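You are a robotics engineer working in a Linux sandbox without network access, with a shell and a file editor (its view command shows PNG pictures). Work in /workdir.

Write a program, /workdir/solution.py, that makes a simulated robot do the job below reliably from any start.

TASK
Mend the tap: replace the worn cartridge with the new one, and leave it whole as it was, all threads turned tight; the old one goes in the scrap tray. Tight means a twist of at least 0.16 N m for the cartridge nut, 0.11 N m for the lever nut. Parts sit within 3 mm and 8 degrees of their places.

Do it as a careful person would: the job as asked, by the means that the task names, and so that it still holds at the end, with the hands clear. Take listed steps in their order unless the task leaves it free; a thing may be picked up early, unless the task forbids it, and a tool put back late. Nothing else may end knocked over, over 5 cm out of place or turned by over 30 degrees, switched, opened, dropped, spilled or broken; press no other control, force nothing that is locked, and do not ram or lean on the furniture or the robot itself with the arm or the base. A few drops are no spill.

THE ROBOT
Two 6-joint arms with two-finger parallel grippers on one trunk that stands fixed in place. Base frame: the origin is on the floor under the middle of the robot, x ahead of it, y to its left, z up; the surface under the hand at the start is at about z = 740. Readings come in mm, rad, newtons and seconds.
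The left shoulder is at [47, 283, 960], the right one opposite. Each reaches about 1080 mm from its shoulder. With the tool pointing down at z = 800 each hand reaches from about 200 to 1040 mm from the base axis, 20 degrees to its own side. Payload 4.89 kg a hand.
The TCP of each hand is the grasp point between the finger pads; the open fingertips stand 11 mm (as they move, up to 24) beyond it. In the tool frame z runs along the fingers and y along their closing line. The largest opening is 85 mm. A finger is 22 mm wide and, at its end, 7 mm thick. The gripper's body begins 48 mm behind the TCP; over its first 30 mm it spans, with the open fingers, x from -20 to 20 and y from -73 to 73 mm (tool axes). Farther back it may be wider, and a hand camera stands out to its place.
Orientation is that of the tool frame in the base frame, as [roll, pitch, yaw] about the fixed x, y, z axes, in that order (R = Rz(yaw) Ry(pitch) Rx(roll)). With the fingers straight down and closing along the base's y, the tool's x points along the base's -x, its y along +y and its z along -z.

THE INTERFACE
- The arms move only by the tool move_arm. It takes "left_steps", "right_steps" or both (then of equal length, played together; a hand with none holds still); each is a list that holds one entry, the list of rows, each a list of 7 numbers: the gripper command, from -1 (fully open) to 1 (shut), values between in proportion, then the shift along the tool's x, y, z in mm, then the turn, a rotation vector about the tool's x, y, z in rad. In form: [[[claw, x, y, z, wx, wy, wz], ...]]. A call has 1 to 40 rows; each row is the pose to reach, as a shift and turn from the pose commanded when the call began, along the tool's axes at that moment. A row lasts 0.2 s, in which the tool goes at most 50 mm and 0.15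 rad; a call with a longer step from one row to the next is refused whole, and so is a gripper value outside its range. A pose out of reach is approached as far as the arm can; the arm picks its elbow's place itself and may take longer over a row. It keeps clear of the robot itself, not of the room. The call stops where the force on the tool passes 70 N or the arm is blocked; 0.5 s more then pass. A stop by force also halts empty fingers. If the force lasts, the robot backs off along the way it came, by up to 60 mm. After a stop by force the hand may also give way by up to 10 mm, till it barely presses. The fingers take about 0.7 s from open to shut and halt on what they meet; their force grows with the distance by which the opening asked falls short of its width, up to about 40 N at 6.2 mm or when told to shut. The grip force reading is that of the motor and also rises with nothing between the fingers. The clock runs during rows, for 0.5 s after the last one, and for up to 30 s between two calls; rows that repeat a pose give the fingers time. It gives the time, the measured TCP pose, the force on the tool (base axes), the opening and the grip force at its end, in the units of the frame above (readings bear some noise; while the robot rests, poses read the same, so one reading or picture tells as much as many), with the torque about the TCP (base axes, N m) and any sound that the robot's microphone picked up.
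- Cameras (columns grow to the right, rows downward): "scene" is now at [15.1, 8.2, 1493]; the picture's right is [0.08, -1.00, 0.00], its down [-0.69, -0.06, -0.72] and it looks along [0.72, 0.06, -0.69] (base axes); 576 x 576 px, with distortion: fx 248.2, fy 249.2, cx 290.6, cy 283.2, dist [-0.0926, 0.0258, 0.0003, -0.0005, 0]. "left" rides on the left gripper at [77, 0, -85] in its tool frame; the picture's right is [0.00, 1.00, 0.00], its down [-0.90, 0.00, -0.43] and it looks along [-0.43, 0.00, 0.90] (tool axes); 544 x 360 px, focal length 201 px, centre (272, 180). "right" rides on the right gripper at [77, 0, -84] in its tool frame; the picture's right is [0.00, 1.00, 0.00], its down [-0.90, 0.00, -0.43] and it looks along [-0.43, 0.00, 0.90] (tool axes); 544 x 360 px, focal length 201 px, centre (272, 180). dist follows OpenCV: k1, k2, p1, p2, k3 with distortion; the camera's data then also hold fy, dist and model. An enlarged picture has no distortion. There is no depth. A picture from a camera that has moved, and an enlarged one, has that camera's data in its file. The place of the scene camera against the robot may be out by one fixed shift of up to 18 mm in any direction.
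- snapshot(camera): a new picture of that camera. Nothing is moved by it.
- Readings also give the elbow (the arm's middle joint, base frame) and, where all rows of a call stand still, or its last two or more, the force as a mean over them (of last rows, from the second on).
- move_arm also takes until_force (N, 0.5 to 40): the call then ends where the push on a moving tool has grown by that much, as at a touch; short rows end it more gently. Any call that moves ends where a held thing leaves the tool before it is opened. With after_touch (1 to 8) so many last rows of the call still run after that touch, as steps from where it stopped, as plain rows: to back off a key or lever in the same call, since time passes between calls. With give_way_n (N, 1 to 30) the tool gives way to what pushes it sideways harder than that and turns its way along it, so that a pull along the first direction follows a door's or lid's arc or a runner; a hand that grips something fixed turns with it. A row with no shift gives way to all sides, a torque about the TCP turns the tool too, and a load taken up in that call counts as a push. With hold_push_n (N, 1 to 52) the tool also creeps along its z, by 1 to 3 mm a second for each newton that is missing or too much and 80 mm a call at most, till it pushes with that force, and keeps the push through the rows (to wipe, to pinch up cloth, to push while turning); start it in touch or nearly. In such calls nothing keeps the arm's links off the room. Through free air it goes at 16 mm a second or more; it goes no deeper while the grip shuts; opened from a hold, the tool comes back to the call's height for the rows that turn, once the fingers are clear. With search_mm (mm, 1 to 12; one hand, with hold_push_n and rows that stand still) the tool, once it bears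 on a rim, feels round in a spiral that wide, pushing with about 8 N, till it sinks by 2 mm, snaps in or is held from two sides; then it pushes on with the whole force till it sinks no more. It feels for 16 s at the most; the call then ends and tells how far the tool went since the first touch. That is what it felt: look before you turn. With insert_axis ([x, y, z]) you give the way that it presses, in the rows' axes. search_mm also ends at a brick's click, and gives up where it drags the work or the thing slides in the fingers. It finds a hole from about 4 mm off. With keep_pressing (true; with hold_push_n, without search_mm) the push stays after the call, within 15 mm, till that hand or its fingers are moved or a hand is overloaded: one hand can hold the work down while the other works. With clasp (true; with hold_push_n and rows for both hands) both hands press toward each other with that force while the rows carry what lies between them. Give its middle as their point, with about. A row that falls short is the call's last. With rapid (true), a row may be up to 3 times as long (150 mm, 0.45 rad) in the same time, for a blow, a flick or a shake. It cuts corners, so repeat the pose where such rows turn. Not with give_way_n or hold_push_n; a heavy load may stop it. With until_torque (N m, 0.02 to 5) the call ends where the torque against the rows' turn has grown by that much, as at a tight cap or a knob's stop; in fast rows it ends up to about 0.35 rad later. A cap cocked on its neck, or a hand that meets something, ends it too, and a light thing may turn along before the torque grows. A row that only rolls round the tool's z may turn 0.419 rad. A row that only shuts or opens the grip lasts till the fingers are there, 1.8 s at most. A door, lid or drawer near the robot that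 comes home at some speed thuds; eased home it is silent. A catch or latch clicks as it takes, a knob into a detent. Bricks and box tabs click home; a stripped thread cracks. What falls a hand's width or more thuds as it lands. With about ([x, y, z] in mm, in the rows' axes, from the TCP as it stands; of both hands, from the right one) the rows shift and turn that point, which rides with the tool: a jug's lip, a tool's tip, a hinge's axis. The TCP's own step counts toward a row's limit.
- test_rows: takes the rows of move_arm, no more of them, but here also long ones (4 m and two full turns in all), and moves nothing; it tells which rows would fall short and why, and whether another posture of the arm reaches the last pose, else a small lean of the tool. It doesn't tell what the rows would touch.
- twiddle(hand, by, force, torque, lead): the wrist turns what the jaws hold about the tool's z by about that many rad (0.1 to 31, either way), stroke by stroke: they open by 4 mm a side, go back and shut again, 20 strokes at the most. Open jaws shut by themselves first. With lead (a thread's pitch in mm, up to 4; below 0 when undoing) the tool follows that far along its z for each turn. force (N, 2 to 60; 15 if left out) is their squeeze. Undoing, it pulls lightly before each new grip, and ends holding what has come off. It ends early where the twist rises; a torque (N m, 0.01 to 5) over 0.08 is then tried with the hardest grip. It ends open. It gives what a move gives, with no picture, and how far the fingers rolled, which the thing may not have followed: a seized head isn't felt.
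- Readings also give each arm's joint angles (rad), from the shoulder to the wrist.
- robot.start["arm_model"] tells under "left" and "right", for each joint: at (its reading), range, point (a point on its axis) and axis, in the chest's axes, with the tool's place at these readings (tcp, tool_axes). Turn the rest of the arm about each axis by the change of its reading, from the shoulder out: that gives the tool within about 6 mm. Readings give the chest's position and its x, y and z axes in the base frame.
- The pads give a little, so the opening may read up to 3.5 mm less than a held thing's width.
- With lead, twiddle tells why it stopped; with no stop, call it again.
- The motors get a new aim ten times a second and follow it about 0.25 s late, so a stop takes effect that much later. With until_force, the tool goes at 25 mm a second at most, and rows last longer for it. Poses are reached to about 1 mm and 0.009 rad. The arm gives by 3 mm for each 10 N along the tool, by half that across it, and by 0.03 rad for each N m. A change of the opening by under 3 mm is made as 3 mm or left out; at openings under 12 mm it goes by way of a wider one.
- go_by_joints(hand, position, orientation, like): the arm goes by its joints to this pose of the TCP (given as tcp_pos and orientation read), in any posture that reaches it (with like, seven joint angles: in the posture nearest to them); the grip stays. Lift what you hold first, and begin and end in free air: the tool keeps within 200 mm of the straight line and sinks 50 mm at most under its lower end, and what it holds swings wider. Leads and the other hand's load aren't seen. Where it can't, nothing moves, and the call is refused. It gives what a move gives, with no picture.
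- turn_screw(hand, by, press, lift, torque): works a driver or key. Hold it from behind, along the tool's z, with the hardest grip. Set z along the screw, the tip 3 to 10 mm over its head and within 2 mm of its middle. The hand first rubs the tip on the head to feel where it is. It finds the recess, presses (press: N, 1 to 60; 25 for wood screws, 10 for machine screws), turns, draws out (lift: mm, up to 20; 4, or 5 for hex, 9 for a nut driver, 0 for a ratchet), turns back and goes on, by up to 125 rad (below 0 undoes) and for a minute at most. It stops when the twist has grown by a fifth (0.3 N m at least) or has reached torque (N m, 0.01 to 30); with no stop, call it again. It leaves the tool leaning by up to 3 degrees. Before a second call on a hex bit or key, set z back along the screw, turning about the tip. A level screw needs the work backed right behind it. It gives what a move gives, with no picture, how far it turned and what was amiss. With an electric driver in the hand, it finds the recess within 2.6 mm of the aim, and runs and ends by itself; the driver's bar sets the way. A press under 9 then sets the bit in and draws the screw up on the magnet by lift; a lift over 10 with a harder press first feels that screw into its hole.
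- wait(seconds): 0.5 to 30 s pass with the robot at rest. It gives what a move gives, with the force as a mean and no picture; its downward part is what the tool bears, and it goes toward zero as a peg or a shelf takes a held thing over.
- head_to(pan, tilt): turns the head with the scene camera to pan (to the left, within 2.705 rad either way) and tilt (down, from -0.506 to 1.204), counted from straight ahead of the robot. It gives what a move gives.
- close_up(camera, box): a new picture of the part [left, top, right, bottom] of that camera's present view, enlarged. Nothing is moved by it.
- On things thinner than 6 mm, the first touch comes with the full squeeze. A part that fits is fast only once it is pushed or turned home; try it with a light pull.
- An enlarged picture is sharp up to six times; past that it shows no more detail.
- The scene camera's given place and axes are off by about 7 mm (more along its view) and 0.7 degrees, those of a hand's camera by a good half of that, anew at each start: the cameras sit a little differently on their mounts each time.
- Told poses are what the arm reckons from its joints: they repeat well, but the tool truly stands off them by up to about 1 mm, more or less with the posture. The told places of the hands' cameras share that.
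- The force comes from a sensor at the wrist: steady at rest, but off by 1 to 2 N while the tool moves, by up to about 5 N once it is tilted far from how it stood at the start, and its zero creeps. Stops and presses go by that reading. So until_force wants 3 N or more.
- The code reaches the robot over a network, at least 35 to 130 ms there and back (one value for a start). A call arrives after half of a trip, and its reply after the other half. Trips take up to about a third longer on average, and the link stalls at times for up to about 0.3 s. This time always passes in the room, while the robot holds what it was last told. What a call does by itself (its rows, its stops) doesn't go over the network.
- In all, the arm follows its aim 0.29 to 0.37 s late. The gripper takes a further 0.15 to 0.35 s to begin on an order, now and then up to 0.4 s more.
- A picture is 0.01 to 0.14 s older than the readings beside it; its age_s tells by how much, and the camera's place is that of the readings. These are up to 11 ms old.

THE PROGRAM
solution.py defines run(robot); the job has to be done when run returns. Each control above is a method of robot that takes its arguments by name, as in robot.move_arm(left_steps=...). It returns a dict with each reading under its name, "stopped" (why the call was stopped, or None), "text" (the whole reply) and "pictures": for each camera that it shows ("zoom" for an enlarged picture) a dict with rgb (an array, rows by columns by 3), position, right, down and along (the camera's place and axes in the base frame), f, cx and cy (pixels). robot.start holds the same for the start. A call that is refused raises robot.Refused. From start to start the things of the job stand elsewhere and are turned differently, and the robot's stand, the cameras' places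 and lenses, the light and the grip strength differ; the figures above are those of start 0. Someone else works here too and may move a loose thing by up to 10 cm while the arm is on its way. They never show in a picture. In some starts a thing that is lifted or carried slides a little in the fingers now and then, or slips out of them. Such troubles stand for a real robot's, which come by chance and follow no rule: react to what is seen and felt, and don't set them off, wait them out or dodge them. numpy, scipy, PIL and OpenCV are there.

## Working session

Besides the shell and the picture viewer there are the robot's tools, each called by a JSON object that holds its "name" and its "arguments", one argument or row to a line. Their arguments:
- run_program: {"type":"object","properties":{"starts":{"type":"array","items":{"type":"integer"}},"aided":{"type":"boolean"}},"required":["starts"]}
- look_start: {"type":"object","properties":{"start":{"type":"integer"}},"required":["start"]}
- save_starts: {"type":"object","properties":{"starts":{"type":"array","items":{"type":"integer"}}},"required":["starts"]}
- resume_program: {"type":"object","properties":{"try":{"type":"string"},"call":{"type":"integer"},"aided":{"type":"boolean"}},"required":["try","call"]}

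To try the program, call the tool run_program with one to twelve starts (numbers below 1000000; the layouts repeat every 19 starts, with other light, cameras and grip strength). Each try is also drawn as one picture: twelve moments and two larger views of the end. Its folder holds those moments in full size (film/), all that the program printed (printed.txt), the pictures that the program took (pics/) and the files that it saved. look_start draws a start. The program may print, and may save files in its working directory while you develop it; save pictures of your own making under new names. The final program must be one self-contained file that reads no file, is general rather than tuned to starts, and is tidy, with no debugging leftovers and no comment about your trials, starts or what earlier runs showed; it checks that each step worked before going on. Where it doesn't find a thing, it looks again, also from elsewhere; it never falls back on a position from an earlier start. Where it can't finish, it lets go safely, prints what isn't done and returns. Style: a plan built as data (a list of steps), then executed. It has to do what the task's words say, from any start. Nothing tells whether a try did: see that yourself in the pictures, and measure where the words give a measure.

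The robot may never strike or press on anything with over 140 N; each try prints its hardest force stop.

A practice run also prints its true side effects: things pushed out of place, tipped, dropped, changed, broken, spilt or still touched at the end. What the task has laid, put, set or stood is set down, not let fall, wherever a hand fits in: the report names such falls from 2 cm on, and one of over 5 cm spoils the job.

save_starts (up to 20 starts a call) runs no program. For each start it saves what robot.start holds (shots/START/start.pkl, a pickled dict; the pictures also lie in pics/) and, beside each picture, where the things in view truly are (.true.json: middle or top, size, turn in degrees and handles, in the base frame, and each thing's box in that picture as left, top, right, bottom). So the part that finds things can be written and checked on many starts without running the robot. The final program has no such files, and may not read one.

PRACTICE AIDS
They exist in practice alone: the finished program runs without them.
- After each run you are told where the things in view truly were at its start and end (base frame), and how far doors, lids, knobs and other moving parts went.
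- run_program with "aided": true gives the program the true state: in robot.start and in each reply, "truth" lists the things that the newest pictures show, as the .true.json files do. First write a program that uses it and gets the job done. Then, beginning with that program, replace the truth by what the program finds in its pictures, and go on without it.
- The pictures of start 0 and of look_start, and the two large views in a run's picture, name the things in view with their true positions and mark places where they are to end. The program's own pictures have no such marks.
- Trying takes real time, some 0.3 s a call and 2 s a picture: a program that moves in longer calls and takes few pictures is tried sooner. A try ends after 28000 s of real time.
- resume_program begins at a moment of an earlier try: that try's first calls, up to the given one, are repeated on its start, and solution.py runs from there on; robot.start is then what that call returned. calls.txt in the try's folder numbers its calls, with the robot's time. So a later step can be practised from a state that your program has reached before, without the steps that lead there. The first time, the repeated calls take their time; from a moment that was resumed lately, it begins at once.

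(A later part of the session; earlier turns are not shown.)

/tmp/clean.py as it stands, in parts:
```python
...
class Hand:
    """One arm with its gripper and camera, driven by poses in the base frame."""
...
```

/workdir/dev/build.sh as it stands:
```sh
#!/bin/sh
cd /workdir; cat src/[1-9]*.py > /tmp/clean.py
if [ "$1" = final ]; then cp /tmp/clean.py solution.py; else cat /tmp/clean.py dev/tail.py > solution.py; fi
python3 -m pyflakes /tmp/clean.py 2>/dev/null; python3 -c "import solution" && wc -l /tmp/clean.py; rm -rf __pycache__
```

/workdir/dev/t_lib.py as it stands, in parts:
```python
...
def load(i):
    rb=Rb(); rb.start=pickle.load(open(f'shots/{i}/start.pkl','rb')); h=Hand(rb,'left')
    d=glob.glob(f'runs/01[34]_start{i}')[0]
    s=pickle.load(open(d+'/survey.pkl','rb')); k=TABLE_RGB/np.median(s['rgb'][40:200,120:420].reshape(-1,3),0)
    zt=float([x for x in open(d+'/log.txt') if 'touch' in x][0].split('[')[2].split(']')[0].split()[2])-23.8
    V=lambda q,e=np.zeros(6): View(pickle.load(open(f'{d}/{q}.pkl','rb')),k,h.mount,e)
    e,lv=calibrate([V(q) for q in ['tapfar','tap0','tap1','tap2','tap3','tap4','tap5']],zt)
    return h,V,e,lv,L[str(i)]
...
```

```bash
cd /workdir; sed -n 351,700p src/6_job.py
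```

```text
                    and self.clearance(stance(place + 20 * UP), columns, FULL_OPENING) > 25):
                yield place

    def roomy(self, tool, columns):
        return self.hand.can_take(tool.raised(40), 40) and self.clearance(tool, columns, self.width + 18) > 20

    def lay_aside(self):
        part, columns = self.part, self.bench.columns()
        for place in self.open_places():
            tools = self.placings(place, [self.bench.tap.yaw] if part is LEVER else ROUND)
            tools = [tool for tool in tools if self.roomy(tool, columns)]
            if tools:
                self.set_down(self.best(tools, self.hand.pose.yaw, self.width + 18))
                return self.let_go()
        raise Trouble(f"there is no room for the {part.name}")

    # -- parts that have fallen over

    def fallen_grasps(self, part, pose):
        """The poses in which the tool can grip a fallen part across its body."""
        waist = pose(min(part.height / 2, 18) * UP)
        height = waist[2] - self.bench.under(part, pose)[2]
        return [stance(waist, yaw, pitch) @ upright([0, 0, min(6, height - 2 - 11 * abs(pitch)) - fingertip(2 * part.radius)])
                for yaw in (ROUND if pose.quarters == 2 else (pose.yaw, pose.yaw + np.pi)) for pitch in PITCHES]

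    def tipping(self, part, place, yaw, quarters):
        """The quarter turns that tip a part upright: its pose, and the tool's before and after each.

        The fingertips sit in the corner between the side that it rests on and the one that it comes to rest on."""
        sense, steps = np.sign(quarters), []
        lean = LEANS[0] if sense > 0 else LEANS[1]
        for tipped in range(quarters, 0, -sense):
            back = part.radius if tipped == 2 else part.height / 2
            tips = place + sense * (1.5 + 11 * np.cos(lean) - back) * heading(yaw) + (1.5 + 11 * abs(np.sin(lean))) * UP
            tool = stance(tips, yaw, lean) @ upright([0, 0, -fingertip(2 * part.radius)])
            pose = part.resting(place, yaw, tipped)
            steps.append((pose, tool, part.resting(place, yaw, tipped - sense) @ pose.inverse() @ tool))
        return steps

    def room_to_tip(self, quarters):
        """Where to set the held part down so that it can be tipped upright, and the quarter turns for that."""
        part, columns = self.part, self.bench.columns()
        for place in self.open_places():
            for yaw in self.hand.bearing(place) + np.array([0, 0.4, -0.4, 2.55, -2.55, 0.8, -0.8]):
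                steps = self.tipping(part, place, yaw, quarters)
                landing = steps[0][0] @ self.held.inverse()
                if all(self.roomy(tool, columns) for tool in (landing, *steps[0][1:], *steps[-1][1:])):
                    return landing, steps
        raise Trouble(f"there is no room to turn the {part.name} over")

    def stand_up(self, part, tool):
        """Carry a fallen part, gripped with the tool at a pose, into the open and tip it upright.

        Between two quarter turns the loosened fingers keep it from rolling away."""
        hand, pose, width = self.hand, self.bench.loose[part], self.width
        quarters = 2 if pose.quarters == 2 else round(np.cos(tool.yaw - pose.yaw))
        self.take(part, hand.pose.inverse() @ part.resting(self.bench.under(part, pose), tool.yaw, quarters))
        self.lift(20)
        landing, steps = self.room_to_tip(quarters)
        self.set_down(landing)
        for pose, before, after in steps:
            hand.open_to(width + 8)
            hand.shift(3)
            hand.move(before.raised(4))
            self.reach_round(part, before)
            self.grip(part, width)
            self.take(part, hand.pose.inverse() @ pose)
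            self.lift(40)
            self.set_down(after)
        self.let_go()

    # -- taking the tap apart

    def grip_on_tap(self, part, tool):
        hand, bench = self.hand, self.bench
        self.travel(stance(np.r_[tool.pos[:2], bench.top + 40], *hand.angles(tool)))
        hand.open_to(part.width + 14)
        hand.move(tool.raised(part.height - part.tips + 8), 10)
        try:
            self.reach_round(part, tool)
            self.grip(part)
        except Trouble:
            if part in bench.loose:     # it fell over the tap, but not back on to it
                bench.fitted.remove(part)
            raise
        self.take(part, hand.pose.inverse() @ bench.seat(part))

    def wound(self, part, sense):
        """The grasp of a nut on the tap that leaves the wrist a full stroke in one sense."""
        tool = self.grasps(part, self.bench.seat(part))[0]
        return stance(tool.pos, self.hand.bearing(tool.pos) - sense * WRIST_SWING)

    def grip_again(self, part, sense, z=None):
        """Let go of a nut, wind the wrist back and grip it again, at a height if one is given."""
        hand = self.hand
        hand.open_to(part.width + 12)
        hand.spin(-sense * hand.room_to_spin(-sense))
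        if z is not None:
            hand.shift(z - hand.aim.pos[2])
        self.grip(part)

    def unscrew(self, part):
        hand = self.hand
        self.grip_on_tap(part, self.wound(part, 1))
        for _ in range(12):
            hand.spin(hand.room_to_spin(1), part.lead)
            load = hand.force[2]
            hand.shift(2.5)
            if load - hand.force[2] < 2.5:
                return
            hand.shift(-2.5)
            self.grip_again(part, 1)
        raise Trouble(f"the {part.name} does not come off its thread")

    def pull_off(self, part):
        bench = self.bench
        self.grip_on_tap(part, self.best(self.grasps(part, bench.seat(part)), bench.tap.yaw, part.width + 14))
        self.lift(20, 2)

    def take_off(self, part):
        """End with a part of the tap in the hand, wherever it is now."""
        if part in self.bench.fitted:
            self.unscrew(part) if part.lead else self.pull_off(part)
            self.lift(self.bench.top + 15 - (self.hand.pose @ self.held).pos[2], 5)
        elif self.part is not part:
            self.pick_up(part)

    def remove(self, part):
        self.take_off(part)
        self.lay_aside()

    def scrap(self, part):
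        hand, bench = self.hand, self.bench
        if part in bench.loose and part not in bench.fitted:
            self.find(part)
        if not bench.in_tray(part):
            self.take_off(part)
            self.find_tray()
            floor = bench.tray.pos + TRAY_FLOOR * UP
            self.set_down(self.best(self.placings(floor), hand.bearing(floor), part.width + 18, headroom=60))
            self.let_go()
        self.find_tray()
        if not bench.in_tray(part):
            raise Trouble(f"the {part.name} is not in the tray")

    # -- putting it together

    def bring(self, part):
        """Carry a part, held squarely, to just above the tap; returns the tool's pose at its seat."""
        hand, bench = self.hand, self.bench
        seat = bench.seat(part)
        for _ in range(6):
            if self.part is not part:
                self.pick_up(part)
            if self.held.rot[2, 2] < -np.cos(0.05):
                if part.lead:
                    yaws = [self.wound(part, -1).yaw - (hand.pose.yaw - (hand.pose @ self.held).yaw)]
                else:
                    yaws = seat.yaw + np.arange(0, 2 * np.pi - 0.1, part.period or np.pi / 2)
                tool = self.best(self.placings(seat.pos, yaws, [0]), (seat @ self.held.inverse()).yaw, part.width)
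                self.travel(tool.raised(bench.top + 12 - seat.pos[2]))
                _, share, shift = self.see_held(self.gripped[0])
                if shift < (1.2 if part is NEW else 0.7) and share > 0.7 * self.gripped[1]:
                    return tool
            self.lay_aside()
        raise Trouble(f"the {part.name} keeps sliding in the fingers")

    def lower(self, part, tool):
        """Lower the held part on to the tap, feeling for the way in."""
        hand = self.hand
        rise = hand.pose.pos[2] - tool.pos[2]
        force, swivel = (part.push, 0.05) if part is LEVER else (4, 0)      # its square socket binds on the stem
        for k, (radius, angle) in enumerate(NUDGES):
            hand.move(stance(tool.pos + radius * heading(angle) + rise * UP, tool.yaw + swivel * (0, 1, -1)[k % 3]))
            hand.feel(tool.pos[2] - 6, force)
            rise = hand.pose.pos[2] - tool.pos[2]
            if not self.holds():
                raise Trouble(f"the {part.name} slipped out of the fingers")
            if rise < part.entry + 2.2:
                return
            hand.shift(3)
            rise += 3
        self.lift(self.bench.top + 15 - (hand.pose @ self.held).pos[2], 5)
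        self.lay_aside()
        raise Trouble(f"the {part.name} does not go on")

    def press(self, z, force):
        """Push down with a force, towards a height; returns how far above that the hand stopped."""
        hand = self.hand
        load = hand.force[2]
        hand.feel(z - 12, min(force, 20), 1.5)
        while hand.force[2] - load < force and hand.aim.pos[2] > z - 30:
            hand.shift(-3)
        rest = hand.pose.pos[2] - z
        hand.shift(0.9 * (hand.pose.pos[2] - hand.aim.pos[2]))
        return rest

    def screw_on(self, part, z):
        """Run a nut down and tighten it; z is the tool's height at its seat.

        The later strokes grip it higher, so that the fingertips do not rub on what lies under it."""
        hand, tries = self.hand, 0
        hand.shift(-1)
        for _ in range(12):
            if hand.spin(-hand.room_to_spin(-1), part.lead, 0.145, until_torque=0.35 * part.twist):
                tries += 1
                if self.tighten(part):
                    return
                if tries == 3:
                    break
            self.grip_again(part, -1, z + 2.5)
        raise Trouble(f"the {part.name} does not get tight")

    def tighten(self, part):
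        """Turn a nut on in small steps, for as long as it resists; tells whether it got tight."""
        hand = self.hand
        hand.open_to(part.width + 12)
        if hand.room_to_spin(-1) < 1.5:
            hand.spin(1.5)
        zero, twists = hand.twist, [0.0, 0.0]
        self.grip(part)
        for step in range(60):
            hand.spin(-0.022)
            twists.append(hand.twist - zero)
            if np.mean(twists[-3:]) > part.twist:
                return True
            if step > 12 and max(twists[-10:]) < 0.3 * part.twist:
                break
        return False

    def check_seat(self, part, force=5):
        """Press on a fitted part's top with the fingertips, and make sure that it is at its height."""
        hand, seat = self.hand, self.bench.seat(part)
        z = seat.pos[2] + part.height + fingertip(part.crown)
        hand.open_to(part.crown)
        rest = self.press(z, force)
        hand.shift(self.bench.top + 15 + fingertip(0) - hand.aim.pos[2], 10)
        if abs(rest) > 2:
            raise Trouble(f"the {part.name} is not home")

    def fit(self, part):
        if part in self.bench.fitted:       # an attempt has failed and left it there
            self.remove(part)
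        tool = self.bring(part)
        self.lower(part, tool)
        if part.lead:
            self.screw_on(part, tool.pos[2])
        elif part is not DOME:              # the smooth dome would slide between the pads: it is pressed from above
            self.press(tool.pos[2], part.push)
        self.let_go()
        self.check_seat(part, part.push if part is DOME else 5)

    def lever_is_straight(self):
        hand, seat = self.hand, self.bench.seat(LEVER)
        for swing in (0.3, 1.9, -1.3):
            self.travel(stance(seat.pos + 110 * UP, hand.bearing(seat.pos) + swing))
            dots = find_dots(hand.look(seat(DOTS.mean(0)), 40), seat.pos[2])
            if dots and abs(wrap(dots[2].yaw - seat.yaw)) < np.radians(6.5):
                return True
        return False

    def fit_lever(self):
        self.fit(LEVER)
        if not self.lever_is_straight():
            raise Trouble("the lever does not point the way it did")

    def secure_lever(self):
        """Screw on the lever nut.  After a failed attempt the lever is first put on afresh."""
        fitted = self.bench.fitted
        if LEVER_NUT in fitted:
            self.remove(LEVER_NUT)
            self.remove(LEVER)
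        if LEVER not in fitted or not self.lever_is_straight():
            self.fit_lever()
        self.fit(LEVER_NUT)
        if not self.lever_is_straight():
            raise Trouble("the lever has turned with its nut")

    def withdraw(self):
        if self.part is not None:
            self.lay_aside()
        self.hand.open_to(FULL_OPENING)
        self.look_out(*LOOKOUTS[0])

    def take_stock(self):
        """After trouble: find out whether the hand still holds its part, and leave that on the tap if it is still there."""
        hand, bench, part = self.hand, self.bench, self.part
        if part is None:
            return
        hand.open_to(hand.opening)
        pose = hand.pose @ self.held
        if not self.holds():
            self.let_go()
            bench.leave(part, pose)
        elif self.over_tap() and pose.pos[2] < bench.top:
            hand.feel(hand.pose.pos[2] - pose.pos[2] + bench.seat(part).pos[2])
            self.let_go()


PLAN = [
    ("find the tap", Job.find_tap),
    ("measure the tap", Job.measure_tap),
    ("find the new cartridge", Job.find, NEW),
    ("find the scrap tray", Job.find_tray),
    ("unscrew the lever nut", Job.remove, LEVER_NUT),
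    ("lift off the lever", Job.remove, LEVER),
    ("pull off the dome cover", Job.remove, DOME),
    ("unscrew the cartridge nut", Job.remove, CARTRIDGE_NUT),
    ("put the worn cartridge in the scrap tray", Job.scrap, WORN),
    ("push in the new cartridge", Job.fit, NEW),
    ("screw the cartridge nut tight", Job.fit, CARTRIDGE_NUT),
    ("press on the dome cover", Job.fit, DOME),
    ("put on the lever", Job.fit, LEVER),
    ("screw the lever nut tight", Job.secure_lever),
]


def carry_out(job, words, action, *arguments):
    """Do a step, trying again after trouble; tells whether it worked."""
    for _ in range(8):
        try:
            action(job, *arguments)
            return True
        except (Trouble, job.hand.robot.Refused) as trouble:
            print(f"{words}: {trouble}")
            job.take_stock()
    return False


def run(robot):
    job = Job(robot)
    done = 0
    while done < len(PLAN) and carry_out(job, *PLAN[done]):
        done += 1
    carry_out(job, "take the hand away", Job.withdraw)
    print("Not done: " + "; ".join(step[0] for step in PLAN[done:]) if PLAN[done:] else "The tap is mended.")
```

{"name": "run_program", "arguments": {
  "starts": [130,131,132,133,134,135,136,137,138,139,140,141],
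  "aided": false
}}

```text
start 130: the program ran to its end; ended at 879 s after 466 calls; force stops 0; side effects: none; picture: runs/035_start130/film.png
truly, at the start (base frame, mm): new cartridge middle [601.0, 42.0, 778.0], turned -52.0 degrees; mixer lever middle [714.0, 200.0, 898.0], turned -90.0 degrees; dome cover middle [750.0, 200.0, 870.0], turned -90.0 degrees; lever nut middle [750.0, 200.0, 916.0], turned -90.0 degrees; scrap top [760.0, -80.0, 744.0], turned -90.0 degrees; scrap tray middle [760.0, -80.0, 754.0], turned -90.0 degrees
truly, at the end (base frame, mm): new cartridge middle [750.0, 199.0, 880.0], turned -91.0 degrees; mixer lever middle [715.0, 200.0, 898.0], turned -91.0 degrees; dome cover middle [750.0, 200.0, 870.0], turned -90.0 degrees; lever nut middle [750.0, 200.0, 916.0], turned 170.0 degrees; worn cartridge middle [761.0, -80.0, 782.0], turned -120.0 degrees; scrap top [760.0, -80.0, 744.0], turned -90.0 degrees
screw the cartridge nut tight: the cartridge nut is no longer where it was seen
The tap is mended.

start 131: the program ran to its end; ended at 804 s after 426 calls; force stops 0; side effects: none; picture: runs/035_start131/film.png
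truly, at the start (base frame, mm): new cartridge middle [535.0, 75.0, 778.0], turned -135.0 degrees; mixer lever middle [714.0, 100.0, 898.0], turned -90.0 degrees; dome cover middle [750.0, 100.0, 870.0], turned -90.0 degrees; lever nut middle [750.0, 100.0, 916.0], turned -90.0 degrees; scrap top [760.0, -180.0, 744.0], turned -90.0 degrees
truly, at the end (base frame, mm): new cartridge middle [750.0, 100.0, 880.0], turned -90.0 degrees; mixer lever middle [714.0, 100.0, 898.0], turned -90.0 degrees; dome cover middle [750.0, 100.0, 870.0], turned -90.0 degrees; lever nut middle [750.0, 100.0, 916.0], turned 159.0 degrees; worn cartridge middle [761.0, -180.0, 782.0], turned -120.0 degrees; scrap top [760.0, -180.0, 744.0], turned -90.0 degrees
The tap is mended.

start 132: the program ran to its end; ended at 1079 s after 592 calls; force stops 0; side effects: none; picture: runs/035_start132/film.png
truly, at the start (base frame, mm): new cartridge middle [626.0, -90.0, 778.0], turned 85.0 degrees; mixer lever middle [664.0, 100.0, 898.0], turned -90.0 degrees; dome cover middle [700.0, 100.0, 870.0], turned -90.0 degrees; lever nut middle [700.0, 100.0, 916.0], turned -90.0 degrees; scrap top [710.0, -180.0, 744.0], turned -90.0 degrees; scrap tray middle [710.0, -180.0, 754.0], turned -90.0 degrees
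truly, at the end (base frame, mm): new cartridge middle [700.0, 99.0, 880.0], turned 89.0 degrees; mixer lever middle [665.0, 100.0, 898.0], turned -91.0 degrees; dome cover middle [700.0, 100.0, 870.0], turned -85.0 degrees; lever nut middle [700.0, 100.0, 916.0], turned 150.0 degrees; worn cartridge middle [708.0, -180.0, 782.0], turned -120.0 degrees; scrap top [710.0, -180.0, 744.0], turned -90.0 degrees
screw the cartridge nut tight: the hand was stopped on its way
screw the cartridge nut tight: the hand was stopped on its way
screw the cartridge nut tight: the hand was stopped on its way
screw the cartridge nut tight: the hand was stopped on its way
The tap is mended.

start 133: the program ran to its end; ended at 824 s after 433 calls; force stops 0; side effects: none; picture: runs/035_start133/film.png
truly, at the start (base frame, mm): new cartridge middle [614.0, 80.0, 778.0], turned 179.0 degrees; mixer lever middle [714.0, 150.0, 898.0], turned -90.0 degrees; dome cover middle [750.0, 150.0, 870.0], turned -90.0 degrees; lever nut middle [750.0, 150.0, 916.0], turned -90.0 degrees; scrap top [760.0, -130.0, 744.0], turned -90.0 degrees
truly, at the end (base frame, mm): new cartridge middle [750.0, 150.0, 880.0], turned 178.0 degrees; mixer lever middle [715.0, 150.0, 898.0], turned -91.0 degrees; dome cover middle [750.0, 150.0, 870.0], turned -90.0 degrees; lever nut middle [750.0, 150.0, 916.0], turned 158.0 degrees; worn cartridge middle [759.0, -132.0, 782.0], turned -119.0 degrees; scrap top [760.0, -130.0, 744.0], turned -90.0 degrees
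The tap is mended.

start 134: the program ran to its end; ended at 816 s after 439 calls; force stops 0; side effects: none; picture: runs/035_start134/film.png
truly, at the start (base frame, mm): new cartridge middle [923.0, 191.0, 778.0], turned 88.0 degrees; mixer lever middle [764.0, 250.0, 898.0], turned -90.0 degrees; dome cover middle [800.0, 250.0, 870.0], turned -90.0 degrees; lever nut middle [800.0, 250.0, 916.0], turned -90.0 degrees; scrap top [810.0, -30.0, 744.0], turned -90.0 degrees
truly, at the end (base frame, mm): new cartridge middle [800.0, 250.0, 880.0], turned 90.0 degrees; mixer lever middle [765.0, 250.0, 898.0], turned -90.0 degrees; dome cover middle [800.0, 250.0, 870.0], turned -89.0 degrees; lever nut middle [800.0, 250.0, 916.0], turned 174.0 degrees; worn cartridge middle [808.0, -28.0, 782.0], turned -105.0 degrees; scrap top [810.0, -30.0, 744.0], turned -90.0 degrees
The tap is mended.

start 135: the program ran to its end; ended at 793 s after 436 calls; force stops 0; side effects: none; picture: runs/035_start135/film.png
truly, at the start (base frame, mm): new cartridge middle [516.0, 96.0, 778.0], turned 103.0 degrees; mixer lever middle [614.0, 50.0, 898.0], turned -90.0 degrees; dome cover middle [650.0, 50.0, 870.0], turned -90.0 degrees; lever nut middle [650.0, 50.0, 916.0], turned -90.0 degrees; scrap top [569.0, -122.0, 744.0], turned 136.0 degrees; scrap tray middle [569.0, -122.0, 754.0], turned 136.0 degrees
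truly, at the end (base frame, mm): new cartridge middle [651.0, 50.0, 880.0], turned 89.0 degrees; mixer lever middle [615.0, 50.0, 898.0], turned -91.0 degrees; dome cover middle [650.0, 50.0, 870.0], turned -90.0 degrees; lever nut middle [650.0, 50.0, 916.0], turned -174.0 degrees; worn cartridge middle [569.0, -120.0, 782.0], turned -120.0 degrees; scrap top [569.0, -122.0, 744.0], turned 136.0 degrees
The tap is mended.

start 136: the program ran to its end; ended at 814 s after 420 calls; force stops 0; side effects: none; picture: runs/035_start136/film.png
truly, at the start (base frame, mm): new cartridge middle [808.0, 1.0, 778.0], turned -121.0 degrees; mixer lever middle [664.0, 50.0, 898.0], turned -90.0 degrees; dome cover middle [700.0, 50.0, 870.0], turned -90.0 degrees; lever nut middle [700.0, 50.0, 916.0], turned -90.0 degrees; scrap top [710.0, -230.0, 744.0], turned -90.0 degrees; scrap tray middle [710.0, -230.0, 754.0], turned -90.0 degrees
truly, at the end (base frame, mm): new cartridge middle [700.0, 50.0, 880.0], turned -91.0 degrees; mixer lever middle [665.0, 50.0, 898.0], turned -91.0 degrees; dome cover middle [700.0, 50.0, 870.0], turned -90.0 degrees; lever nut middle [700.0, 50.0, 916.0], turned 159.0 degrees; worn cartridge middle [708.0, -233.0, 782.0], turned -135.0 degrees; scrap top [710.0, -230.0, 744.0], turned -90.0 degrees
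The tap is mended.

start 137: the program ran to its end; ended at 817 s after 419 calls; force stops 0; side effects: none; picture: runs/035_start137/film.png
truly, at the start (base frame, mm): new cartridge middle [668.0, 56.0, 778.0], turned 171.0 degrees; mixer lever middle [814.0, 200.0, 898.0], turned -90.0 degrees; dome cover middle [850.0, 200.0, 870.0], turned -90.0 degrees; lever nut middle [850.0, 200.0, 916.0], turned -90.0 degrees; scrap top [834.0, -3.0, 744.0], turned -170.0 degrees
truly, at the end (base frame, mm): new cartridge middle [850.0, 200.0, 880.0], turned 180.0 degrees; mixer lever middle [815.0, 200.0, 898.0], turned -91.0 degrees; dome cover middle [850.0, 200.0, 870.0], turned -81.0 degrees; lever nut middle [850.0, 200.0, 916.0], turned 171.0 degrees; worn cartridge middle [836.0, -4.0, 782.0], turned -105.0 degrees; scrap top [834.0, -3.0, 744.0], turned -170.0 degrees
The tap is mended.

start 138: the program ran to its end; ended at 823 s after 440 calls; force stops 0; side effects: none; picture: runs/035_start138/film.png
truly, at the start (base frame, mm): new cartridge middle [523.0, -99.0, 778.0], turned -71.0 degrees; mixer lever middle [664.0, 50.0, 898.0], turned -90.0 degrees; dome cover middle [700.0, 50.0, 870.0], turned -90.0 degrees; lever nut middle [700.0, 50.0, 916.0], turned -90.0 degrees; scrap top [710.0, -230.0, 744.0], turned -90.0 degrees; tap leaflet middle [951.0, 355.0, 873.0], turned -83.0 degrees; scrap tray middle [710.0, -230.0, 754.0], turned -90.0 degrees
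truly, at the end (base frame, mm): new cartridge middle [701.0, 50.0, 880.0], turned -90.0 degrees; mixer lever middle [665.0, 50.0, 898.0], turned -90.0 degrees; dome cover middle [700.0, 50.0, 870.0], turned -90.0 degrees; lever nut middle [700.0, 50.0, 916.0], turned 156.0 degrees; worn cartridge middle [713.0, -232.0, 782.0], turned -135.0 degrees; scrap top [710.0, -230.0, 744.0], turned -90.0 degrees
screw the cartridge nut tight: the cartridge nut slipped out of the fingers
The tap is mended.

start 139: the program ran to its end; ended at 828 s after 454 calls; force stops 0; side effects: none; picture: runs/035_start139/film.png
truly, at the start (base frame, mm): new cartridge middle [577.0, -135.0, 778.0], turned -43.0 degrees; mixer lever middle [664.0, 50.0, 898.0], turned -90.0 degrees; dome cover middle [700.0, 50.0, 870.0], turned -90.0 degrees; lever nut middle [700.0, 50.0, 916.0], turned -90.0 degrees; scrap top [744.0, -117.0, 744.0], turned -170.0 degrees
truly, at the end (base frame, mm): new cartridge middle [700.0, 49.0, 880.0], turned 0.0 degrees; mixer lever middle [665.0, 50.0, 898.0], turned -90.0 degrees; dome cover middle [700.0, 50.0, 870.0], turned -90.0 degrees; lever nut middle [700.0, 50.0, 916.0], turned 155.0 degrees; worn cartridge middle [743.0, -116.0, 782.0], turned -120.0 degrees; scrap top [744.0, -117.0, 744.0], turned -170.0 degrees
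The tap is mended.

start 140: the program ran to its end; ended at 888 s after 476 calls; force stops 0; side effects: none; picture: runs/035_start140/film.png
truly, at the start (base frame, mm): new cartridge middle [817.0, -22.0, 778.0], turned 78.0 degrees; mixer lever middle [714.0, 150.0, 898.0], turned -90.0 degrees; dome cover middle [750.0, 150.0, 870.0], turned -90.0 degrees; lever nut middle [750.0, 150.0, 916.0], turned -90.0 degrees; scrap top [651.0, -95.0, 744.0], turned -73.0 degrees; scrap tray middle [651.0, -95.0, 754.0], turned -73.0 degrees
truly, at the end (base frame, mm): new cartridge middle [750.0, 150.0, 880.0], turned 88.0 degrees; mixer lever middle [715.0, 150.0, 898.0], turned -91.0 degrees; dome cover middle [750.0, 150.0, 870.0], turned -90.0 degrees; lever nut middle [750.0, 150.0, 916.0], turned 159.0 degrees; worn cartridge middle [653.0, -96.0, 782.0], turned -120.0 degrees; scrap top [651.0, -95.0, 744.0], turned -73.0 degrees
screw the cartridge nut tight: the cartridge nut slipped out of the fingers
The tap is mended.

start 141: the program ran to its end; ended at 805 s after 429 calls; force stops 0; side effects: none; picture: runs/035_start141/film.png
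truly, at the start (base frame, mm): new cartridge middle [507.0, 7.0, 778.0], turned 53.0 degrees; mixer lever middle [614.0, 200.0, 898.0], turned -90.0 degrees; dome cover middle [650.0, 200.0, 870.0], turned -90.0 degrees; lever nut middle [650.0, 200.0, 916.0], turned -90.0 degrees; scrap top [660.0, -80.0, 744.0], turned -90.0 degrees
truly, at the end (base frame, mm): new cartridge middle [650.0, 200.0, 880.0], turned 89.0 degrees; mixer lever middle [615.0, 200.0, 898.0], turned -91.0 degrees; dome cover middle [650.0, 200.0, 870.0], turned -90.0 degrees; lever nut middle [650.0, 200.0, 916.0], turned 166.0 degrees; worn cartridge middle [660.0, -80.0, 782.0], turned -120.0 degrees; scrap top [660.0, -80.0, 744.0], turned -90.0 degrees
The tap is mended.
```

```bash
cd /workdir; cp solution.py dev/solution_035.py; rm -rf src_035; cp -r src src_035; ls runs/035_start132 | head; wc -l runs/035_start132/calls.txt; head -c 1500 runs/035_start132/calls.txt; echo; grep -n -i -E "stop|block" runs/035_start132/calls.txt | cut -c1-200 | tail -50
```

```text
calls.txt
film
film.png
pics
printed.txt
solution.py
592 runs/035_start132/calls.txt
1 3.5 s move_arm
2 5.5 s move_arm
3 6.6 s move_arm
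4 6.7 s snapshot
5 6.8 s snapshot
6 9.6 s move_arm
7 9.7 s close_up
8 11.0 s move_arm
9 11.1 s close_up
10 11.2 s snapshot
11 14.8 s move_arm
12 14.8 s close_up
13 14.9 s snapshot
14 16.9 s move_arm
15 16.9 s close_up
16 20.5 s move_arm
17 20.5 s close_up
18 24.1 s move_arm
19 24.1 s close_up
20 27.7 s move_arm
21 27.8 s close_up
22 30.5 s move_arm
23 30.6 s close_up
24 30.7 s snapshot
25 32.9 s move_arm
26 36.0 s move_arm
27 39.7 s move_arm
28 41.0 s move_arm
29 43.0 s move_arm
30 46.5 s move_arm
31 47.6 s move_arm
32 47.7 s snapshot
33 47.7 s close_up
34 48.2 s close_up
35 48.7 s close_up
36 49.2 s close_up
37 49.7 s close_up
38 50.2 s close_up
39 50.6 s close_up
40 51.0 s close_up
41 51.5 s close_up
42 52.0 s close_up
43 52.5 s close_up
44 52.9 s close_up
45 53.4 s close_up
46 53.9 s close_up
47 54.4 s close_up
48 54.8 s close_up
49 55.3 s close_up
50 55.9 s close_up
51 56.4 s close_up
52 56.8 s close_up
53 57.4 s close_up
54 61.6 s move_arm
55 62.7 s move_arm
56 62.8 s close_up
57 63.3 s close_up
58 65.5 s move_arm
59 66.6 s move_arm
60 66.7 s snapshot
61 71.9 s move_arm
62 73.0 s move_arm
63 75.0 s move_arm
64 76.1 s move_arm
65 78.2 s move_arm
66 79.9 s move_arm
67 83.8 s move_arm
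68 85.2 s move_arm
69 86.5 s move_arm
70 88.0 s move_arm
71 91.9 s move_arm
72 93.4 s move_arm
73 97.3 s move_arm
74 98.7 s move_arm
75 100.0 s move_arm
76 101.5 s move_arm
77 105.4 s move_arm
78 106.9 s move_arm
79 110.8 s move_arm
80 112.2 s
```

View /workdir/runs/035_start132/film.png

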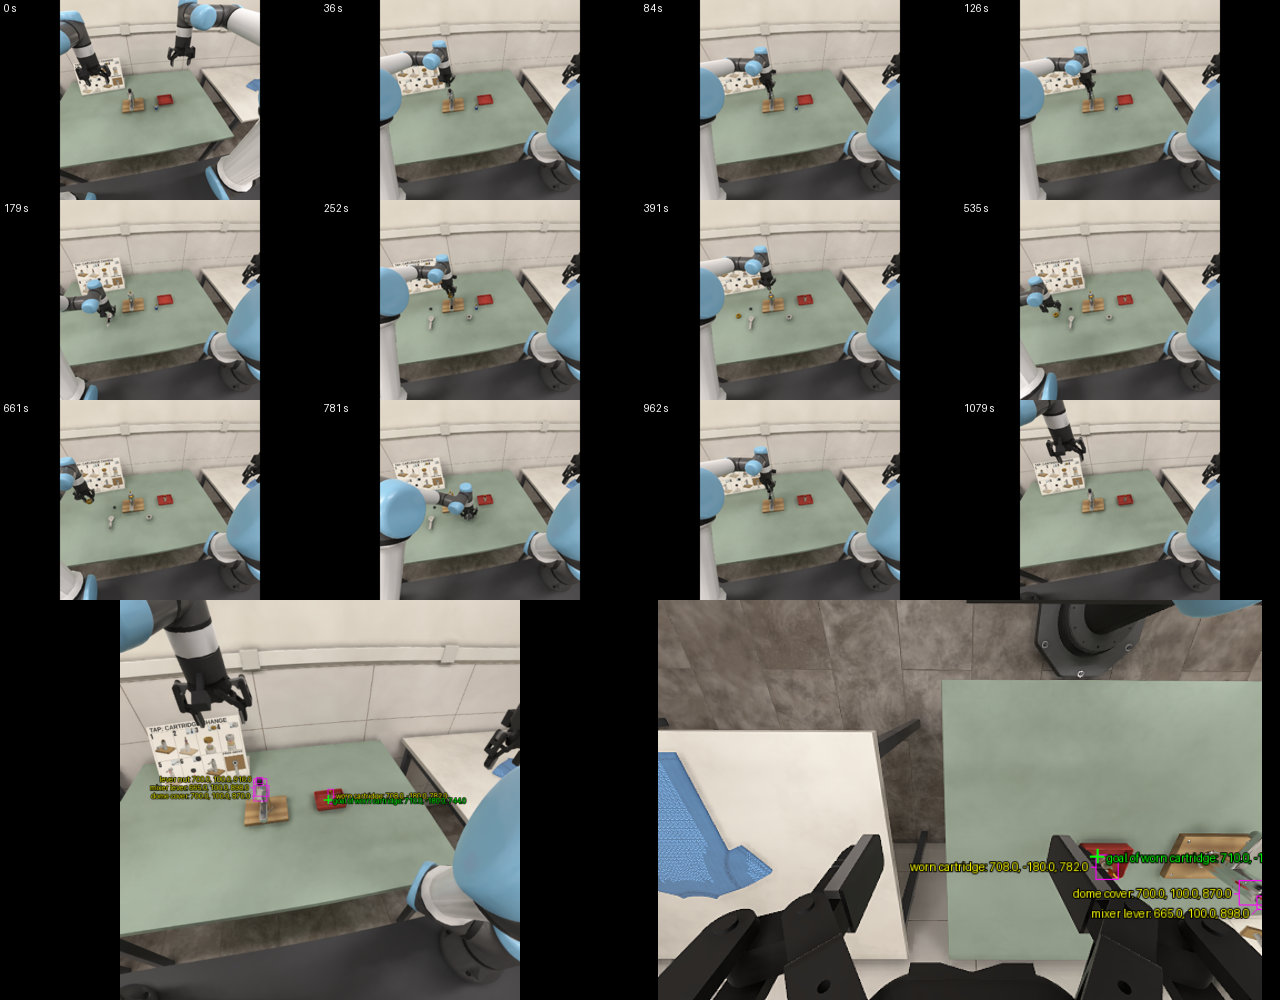

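```bash
cd /workdir; awk '$2>505 && $2<690' runs/035_start132/calls.txt | awk '{printf "%s:%s:%s ", $1,$2,substr($4,1,4)}' | fold -w 200; echo; cat runs/035_start132/printed.txt; ls runs/035_start132/pics | wc -l; ls runs/035_start132/pics | tail -n +1 | awk 'NR%12==0' | tr '\n' ' '; cat dev/tail.py
```

```text
289:507.9:move 290:509.2:move 291:511.6:move 292:513.5:move 293:515.1:move 294:516.6:move 295:517.7:move 296:519.8:move 297:521.4:move 298:523.1:move 299:528.5:move 300:530.5:move 301:531.6:move 302:5
31.7:clos 303:532.1:clos 304:534.7:move 305:535.8:move 306:535.9:clos 307:538.0:move 308:539.1:move 309:542.0:move 310:544.5:move 311:544.6:clos 312:546.1:move 313:548.2:move 314:549.9:move 315:551.4:
move 316:552.5:move 317:554.4:move 318:556.0:move 319:557.7:move 320:560.0:move 321:561.1:move 322:561.1:clos 323:561.7:clos 324:564.4:move 325:565.5:move 326:565.6:clos 327:567.5:move 328:568.6:move 
329:571.8:move 330:573.9:move 331:575.4:move 332:577.0:move 333:581.9:move 334:583.0:move 335:585.2:move 336:587.3:move 337:588.9:move 338:590.2:move 339:592.7:move 340:593.9:move 341:596.0:move 342:5
97.9:move 343:599.7:move 344:603.2:move 345:604.9:move 346:607.0:move 347:609.2:move 348:610.7:move 349:612.0:move 350:615.5:move 351:616.6:move 352:619.0:move 353:620.9:move 354:622.9:move 355:626.4:
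move 356:628.3:move 357:630.4:move 358:632.6:move 359:634.1:move 360:635.6:move 361:637.1:move 362:642.6:move 363:644.1:move 364:645.3:move 365:645.3:clos 366:645.9:clos 367:648.5:move 368:649.6:move 
369:649.7:clos 370:651.6:move 371:652.7:move 372:655.6:move 373:657.8:move 374:657.8:clos 375:659.4:move 376:661.4:move 377:666.3:move 378:667.4:move 379:667.5:clos 380:668.6:move 381:676.2:move 382:6
77.3:move 383:687.8:move 384:689.4:move 
screw the cartridge nut tight: the hand was stopped on its way
screw the cartridge nut tight: the hand was stopped on its way
screw the cartridge nut tight: the hand was stopped on its way
screw the cartridge nut tight: the hand was stopped on its way
The tap is mended.
188
008_zoom.png 020_zoom.png 041_zoom.png 047_zoom.png 054_zoom.png 060_zoom.png 211_left.png 240_zoom.png 285_zoom.png 347_zoom.png 373_zoom.png 468_zoom.png 506_zoom.png 534_zoom.png 569_zoom.png 

# ======== dev recorder ========
import pickle, time, functools, traceback
np.set_printoptions(precision=2, suppress=True, linewidth=200)
_LOG = open('log.txt', 'w'); _S = dict(t=0, n=0, truth={}, depth=0, job=None, pic=0)
NAMES = {'lever': 'mixer lever', 'cartridge nut': 'cartridge nut'}
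def log(*a):
    print(f"[{_S['n']:4d} {_S['t']:6.1f}]" + ' ' * _S['depth'], *a, file=_LOG, flush=True)
def fmt(x):
    if isinstance(x, Part): return x.name
    if isinstance(x, Pose): return f"P({x.pos} y{np.degrees(x.yaw):.1f} t{np.degrees(np.arccos(min(1,abs(x.rot[2,2])))):.1f})"
    if isinstance(x, View): return f"V{getattr(x,'num','')}"
    if isinstance(x, (list, tuple)): return '[' + ','.join(fmt(y) for y in x[:4]) + ']'
    if isinstance(x, (float, np.floating)): return f"{x:.2f}"
    if isinstance(x, (Job, Hand, Bench)): return ''
    return str(x)[:60]
def tr(part):
    for k, t in _S['truth'].items():
        if k == NAMES.get(part.name, part.name):
            return f"TRUE@{t['t']:.0f} c{t.get('centre')} z{t.get('foot_top_z')} y{t.get('yaw')} tilt{t.get('tilt')}"
    return ''
class Rec:
    def __init__(s, robot): s._r = robot; s.start = robot.start; s.Refused = robot.Refused
    def __getattr__(s, name):
        f = getattr(s._r, name)
        def call(**k):
            r = f(**k); _S['n'] += 1; _S['t'] = r.get('t', _S['t'])
            for t in (r.get('truth') or []) if name in ('snapshot', 'close_up') else []:
                old = _S['truth'].get(t['name']); job = _S['job']; _S['truth'][t['name']] = dict(t, t=_S['t'])
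                if 'centre' not in t: continue
                if job and job.part and NAMES.get(job.part.name, job.part.name) == t['name']:
                    e = job.hand.pose @ job.held; log('HELD', t['name'], 'true-believed', np.array(t['centre']) - e(job.part.middle * [1.18, 1, 1]), 'tilt', t['tilt'], 'dyaw', round(np.degrees(wrap(np.radians(t['yaw'] + 90) - e.yaw, job.part.period or 1e-9)), 1))
                elif job:
                    part = next((p for p in job.bench.loose if NAMES.get(p.name, p.name) == t['name']), None)
                    if part is not None:
                        d = np.array(t['centre']) - job.bench.loose[part](part.middle * [1.18, 1, 1])
                        if np.linalg.norm(d) > 6 and (old is None or old['centre'] != t['centre']): log('MOVED', t['name'], d, 'tilt', t['tilt'], 'yaw', t['yaw'], 'tcp', job.hand.pose.pos)
            _S['last'] = r
            if name == 'move_arm':
                side = 'left' if 'left_steps' in k else 'right'; rows = k[side + '_steps'][0]
                extra = [x[:150] for x in r['text'].split('\n') if 'heard' in x]
                log('.', len(rows), np.array(rows[-1]), {a: round(b, 2) for a, b in k.items() if 'steps' not in a} or '', '->', r[side + '_tcp_pos'], 'F', r[side + '_force'], 'T', r[side + '_torque'][2], 'w', r[side + '_grip_width'], 'q', r[side + '_joint angles'][6], str(r['stopped'] or '')[:150], extra or '')
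            return r
        return call
def traced(f, name, quiet=False):
    @functools.wraps(f)
    def g(*a, **k):
        if not quiet: log('>', name, *[fmt(x) for x in a])
        _S['depth'] += 1
        try: r = f(*a, **k)
        except Trouble as e:
            log('! TROUBLE', name, e); raise
        finally: _S['depth'] -= 1
        part = next((x for x in a if isinstance(x, Part)), None)
        if r is not None: log('<', name, *([fmt(x) for x in a[:3]] if quiet else []), '=', fmt(r), tr(part) if part else '')
        return r
    return g
_look = Hand.look
def look(self, point=None, half=None):
    v = _look(self, point, half); pics = _S['last']['pictures']; p = pics.get('zoom') or pics[self.side]
    v.num = _S['n']; job = _S['job']
    pickle.dump(dict(p, gain=self.gain, bias=self.bias, error=self.error, mount=(self.mount.pos, self.mount.rot), truth=_S['last'].get('truth'), point=point,
                     level=job.bench.level, bench=dict(tap=job.bench.tap and vars(job.bench.tap), tray=job.bench.tray and vars(job.bench.tray), bare=np.packbits(job.bench.bare), fitted=[p.name for p in job.bench.fitted], loose={p.name: vars(q) for p, q in job.bench.loose.items()}), part=job.part and job.part.name, held=job.part and (job.held.pos, job.held.rot)), open(f'v{v.num:04d}.pkl', 'wb'))
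    return v
Hand.look = look
for _n in [n for n, f in vars(Job).items() if callable(f) and not n.startswith('_') and n not in ('clearance', 'holds', 'grasps', 'placings', 'guesses', 'wound', 'best', 'over_tap', 'roomy', 'tipping', 'pitches', 'sightings', 'open_places', 'fallen_grasps', 'in_sight', 'likeliest', 'at_hand')]:
    setattr(Job, _n, traced(getattr(Job, _n), _n))
for _n in ('recognise', 'fit_held', 'calibrate'):
    globals()[_n] = traced(globals()[_n], _n, True)
PLAN = [(w, getattr(Job, f.__name__), *a) for w, f, *a in PLAN]
_feel = Hand.feel
def feel(self, z, force=4.0, step=2.0):
    if step == 5 and _S['job'].part: _S['job'].see_held(_S['job'].held)
    return _feel(self, z, force, step)
Hand.feel = feel
_init = Job.__init__
def init(self, robot): _init(self, robot); _S['job'] = self
Job.__init__ = init
_run = run
def run(robot):
    try: _run(Rec(robot))
    except Exception:
        log(traceback.format_exc()); print(traceback.format_exc()[-600:])
    print('t', _S['t'], 'calls', _S['n'])
```

```bash
cd /workdir; cat > solution.py <<'EOF'
def run(robot):
    print(robot.start["text"][:1500])
EOF
python3 - <<'EOF'
import json,glob
for f in sorted(glob.glob('/workdir/runs/035_start132/pics/3[0-7]*_zoom.json')):
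    d=json.load(open(f)); print(f[-13:], [round(x) for x in d['position']], [round(x,2) for x in d['along']], [round(x,2) for x in d['right']])
EOF
```

```text
304_zoom.json [540, 358, 1049] [0.43, 0.0, -0.9] [-0.0, 1.0, -0.0]
305_zoom.json [540, 358, 1049] [0.43, 0.0, -0.9] [-0.0, 1.0, -0.0]
309_zoom.json [628, 427, 889] [0.43, -0.0, -0.9] [-0.0, 1.0, -0.0]
347_zoom.json [554, 380, 1049] [0.43, 0.0, -0.9] [0.0, 1.0, 0.0]
348_zoom.json [554, 380, 1049] [0.43, 0.0, -0.9] [0.0, 1.0, 0.0]
352_zoom.json [569, 403, 888] [0.43, 0.0, -0.9] [0.0, 1.0, 0.0]
357_zoom.json [570, 404, 849] [0.43, -0.01, -0.9] [0.0, 1.0, -0.01]
368_zoom.json [584, 319, 1050] [0.43, -0.0, -0.9] [0.0, 1.0, -0.0]
369_zoom.json [584, 319, 1050] [0.43, -0.0, -0.9] [0.0, 1.0, -0.0]
373_zoom.json [666, 260, 889] [0.43, -0.0, -0.9] [0.0, 1.0, -0.0]
```

{"name": "resume_program", "arguments": {
  "try": "035_start132",
  "call": 313
}}

```text
start 132: the program ran to its end; ended at 548 s after 0 calls; force stops 0; side effects: mx ring is still touched; picture: runs/036_start132/film.png
truly, at the start (base frame, mm): new cartridge middle [626.0, -90.0, 778.0], turned 85.0 degrees; mixer lever middle [664.0, 100.0, 898.0], turned -90.0 degrees; dome cover middle [700.0, 100.0, 870.0], turned -90.0 degrees; lever nut middle [700.0, 100.0, 916.0], turned -90.0 degrees; scrap top [710.0, -180.0, 744.0], turned -90.0 degrees; scrap tray middle [710.0, -180.0, 754.0], turned -90.0 degrees
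truly, at the end (base frame, mm): new cartridge middle [700.0, 99.0, 880.0], turned 89.0 degrees; mixer lever middle [545.0, 269.0, 751.0], turned -90.0 degrees; cartridge nut middle [645.0, 403.0, 918.0], turned -141.0 degrees; dome cover middle [541.0, -20.0, 754.0], turned -90.0 degrees; lever nut middle [690.0, 290.0, 747.0], turned 46.0 degrees; worn cartridge middle [708.0, -180.0, 782.0], turned -120.0 degrees; scrap top [710.0, -180.0, 744.0], turned -90.0 degrees; tap leaflet middle [1030.0, 397.0, 873.0], turned -86.0 degrees
t: 548.2
left_tcp_pos: [645.1, 403.5, 934.4]
left_orientation: [-3.138, 0.0, 3.142]
left_force: [0.2, -0.8, -0.5]
left_torque: [0.11, 0.01, -0.03]
left_grip_width: 41.1
left_grip_force: 30.5
left_joint angles: [-0.204, 0.302, 0.0, 1.773, 2.073, 1.567, -0.204]
left_elbow: [184.9, 439.3, 1366.1]
right_tcp_pos: [379.5, -559.8, 1149.7]
right_orientation: [3.142, 0.0, -3.141]
right_force: [-0.2, -0.2, 0.8]
right_torque: [0.0, 0.0, 0.0]
right_grip_width: 85.2
right_grip_force: 0.0
right_joint angles: [-0.806, -0.407, 0.0, 1.871, 1.464, 1.571, -0.806]
right_elbow: [-51.1, -294.1, 1349.8]
left joints allow a turn about the tool's z of: [2.793, -3.142]
chest position: [-0.0, -0.1, 960.2]
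chest axes: [[1.0, 0.0, 0.0], [0.0, 1.0, 0.0], [0.0, 0.0, 1.0]]
head pan, tilt: [-0.195, 0.785]
```

```bash
cd /workdir; cat > solution.py <<'EOF'
def run(robot):
    print("\n".join(x[:400] for x in robot.start["text"].split("\n") if not x.startswith(("right", "chest", "head"))), robot.start["stopped"])
EOF
```

```text
(no output)
```

{"name": "resume_program", "arguments": {
  "try": "035_start132",
  "call": 314
}}

```text
start 132: the program ran to its end; ended at 550 s after 0 calls; force stops 0; side effects: none; picture: runs/037_start132/film.png
truly, at the start (base frame, mm): new cartridge middle [626.0, -90.0, 778.0], turned 85.0 degrees; mixer lever middle [664.0, 100.0, 898.0], turned -90.0 degrees; dome cover middle [700.0, 100.0, 870.0], turned -90.0 degrees; lever nut middle [700.0, 100.0, 916.0], turned -90.0 degrees; scrap top [710.0, -180.0, 744.0], turned -90.0 degrees; scrap tray middle [710.0, -180.0, 754.0], turned -90.0 degrees
truly, at the end (base frame, mm): new cartridge middle [700.0, 99.0, 880.0], turned 89.0 degrees; mixer lever middle [545.0, 269.0, 751.0], turned -90.0 degrees; cartridge nut middle [722.0, 289.0, 756.0], turned -73.0 degrees; dome cover middle [541.0, -20.0, 754.0], turned -90.0 degrees; lever nut middle [702.0, 280.0, 747.0], turned 52.0 degrees; worn cartridge middle [708.0, -180.0, 782.0], turned -120.0 degrees; scrap top [710.0, -180.0, 744.0], turned -90.0 degrees; tap leaflet middle [1030.0, 397.0, 873.0], turned -86.0 degrees
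t: 550.0
left_tcp_pos: [661.7, 312.3, 940.3]
left_orientation: [-3.141, 0.005, -2.395]
left_force: [-0.2, -0.6, 0.4]
left_torque: [0.07, -0.02, -0.02]
left_grip_width: 18.9
left_grip_force: 1.7
left_joint angles: [-0.042, 0.351, 0.0, 1.689, 2.044, 1.574, 0.705]
left_elbow: [205.9, 419.3, 1359.1]
left joints allow a turn about the tool's z of: [3.665, -2.269]
heard: thud
stopped in row 7 (left hand): the held thing left the tool; the commanded pose is now the measured one stopped in row 7 (left hand): the held thing left the tool; the commanded pose is now the measured one
```

```bash
cd /workdir; cat > solution.py <<'EOF'
def run(robot):
    s = robot.start
    print(s["t"], s["left_tcp_pos"], s["left_orientation"], s["left_force"], s["left_grip_width"], s["stopped"], [x for x in s["text"].split("\n") if "heard" in x])
EOF
python3 - <<'EOF'
from PIL import Image
ims=[Image.open(f'/workdir/runs/035_start132/pics/{n}_zoom.png').resize((400,265)) for n in (347,348,352,357,368,369,373)]
m=Image.new('RGB',(1600,530))
for i,im in enumerate(ims): m.paste(im,((i%4)*400,(i//4)*265))
m.save('/workdir/pics/m1.png')
EOF
ls runs/035_start132/pics | grep -E '^3' | grep png | tr '\n' ' '
```

```text
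304_zoom.png 305_zoom.png 309_zoom.png 347_zoom.png 348_zoom.png 352_zoom.png 357_zoom.png 368_zoom.png 369_zoom.png 373_zoom.png 
```

View /workdir/pics/m1.png

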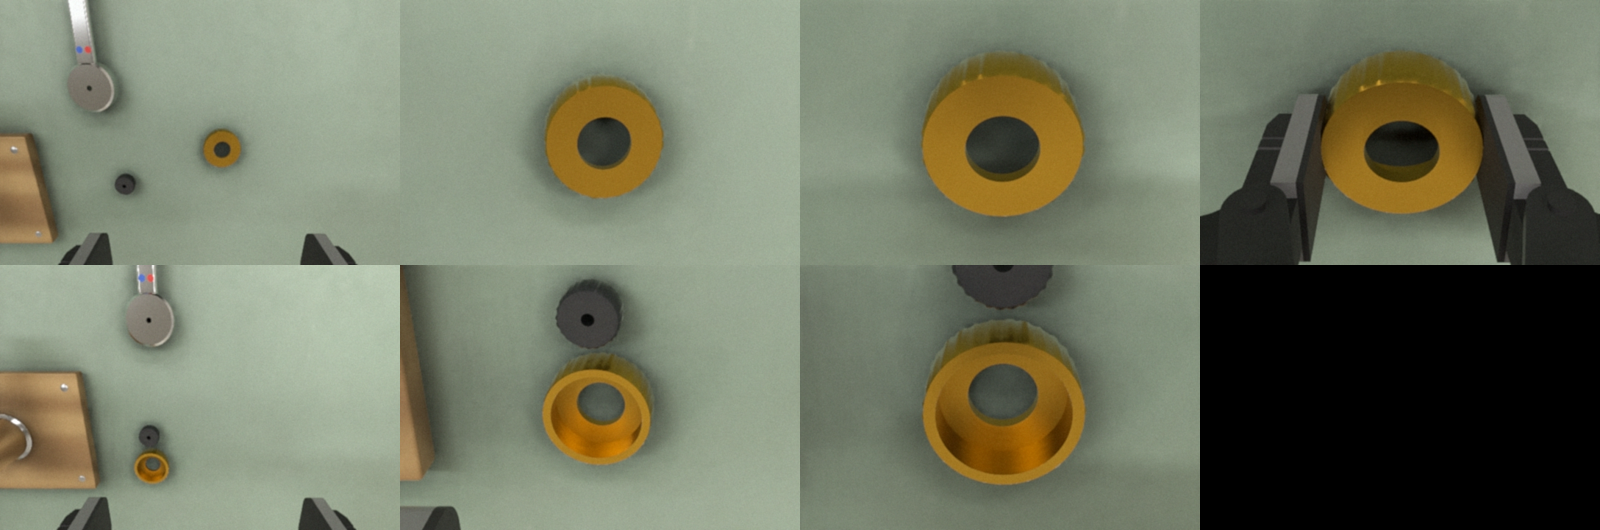

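```bash
cd /workdir; dev/build.sh; cat >> solution.py <<'EOF'
Hand.feel = _feel
EOF
```

```text
1492 /tmp/clean.py
```

{"name": "run_program", "arguments": {
  "starts": [132],
  "aided": true
}}

```text
start 132: the program ran to its end; ended at 698 s after 666 calls; force stops 0; side effects: none; picture: runs/038_start132/film.png
truly, at the start (base frame, mm): new cartridge middle [626.0, -90.0, 778.0], turned 85.0 degrees; mixer lever middle [664.0, 100.0, 898.0], turned -90.0 degrees; dome cover middle [700.0, 100.0, 870.0], turned -90.0 degrees; lever nut middle [700.0, 100.0, 916.0], turned -90.0 degrees; scrap top [710.0, -180.0, 744.0], turned -90.0 degrees; scrap tray middle [710.0, -180.0, 754.0], turned -90.0 degrees
truly, at the end (base frame, mm): new cartridge middle [580.0, 56.0, 752.0], turned -110.0 degrees; mixer lever middle [545.0, 269.0, 751.0], turned -90.0 degrees; cartridge nut middle [641.0, 379.0, 748.0], turned 80.0 degrees; dome cover middle [541.0, -21.0, 754.0], turned -91.0 degrees; lever nut middle [699.0, 290.0, 747.0], turned 44.0 degrees; worn cartridge middle [709.0, -179.0, 782.0], turned -121.0 degrees; scrap top [710.0, -180.0, 744.0], turned -90.0 degrees
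push in the new cartridge: the hand was stopped on its way
push in the new cartridge: the grip on the new cartridge failed
push in the new cartridge: there is no room for the hand at the new cartridge
push in the new cartridge: there is no room for the hand at the new cartridge
push in the new cartridge: there is no room for the hand at the new cartridge
push in the new cartridge: there is no room for the hand at the new cartridge
push in the new cartridge: there is no room for the hand at the new cartridge
push in the new cartridge: there is no room for the hand at the new cartridge
Not done: push in the new cartridge; screw the cartridge nut tight; press on the dome cover; put on the lever; screw the lever nut tight
t 697.8 calls 666
```

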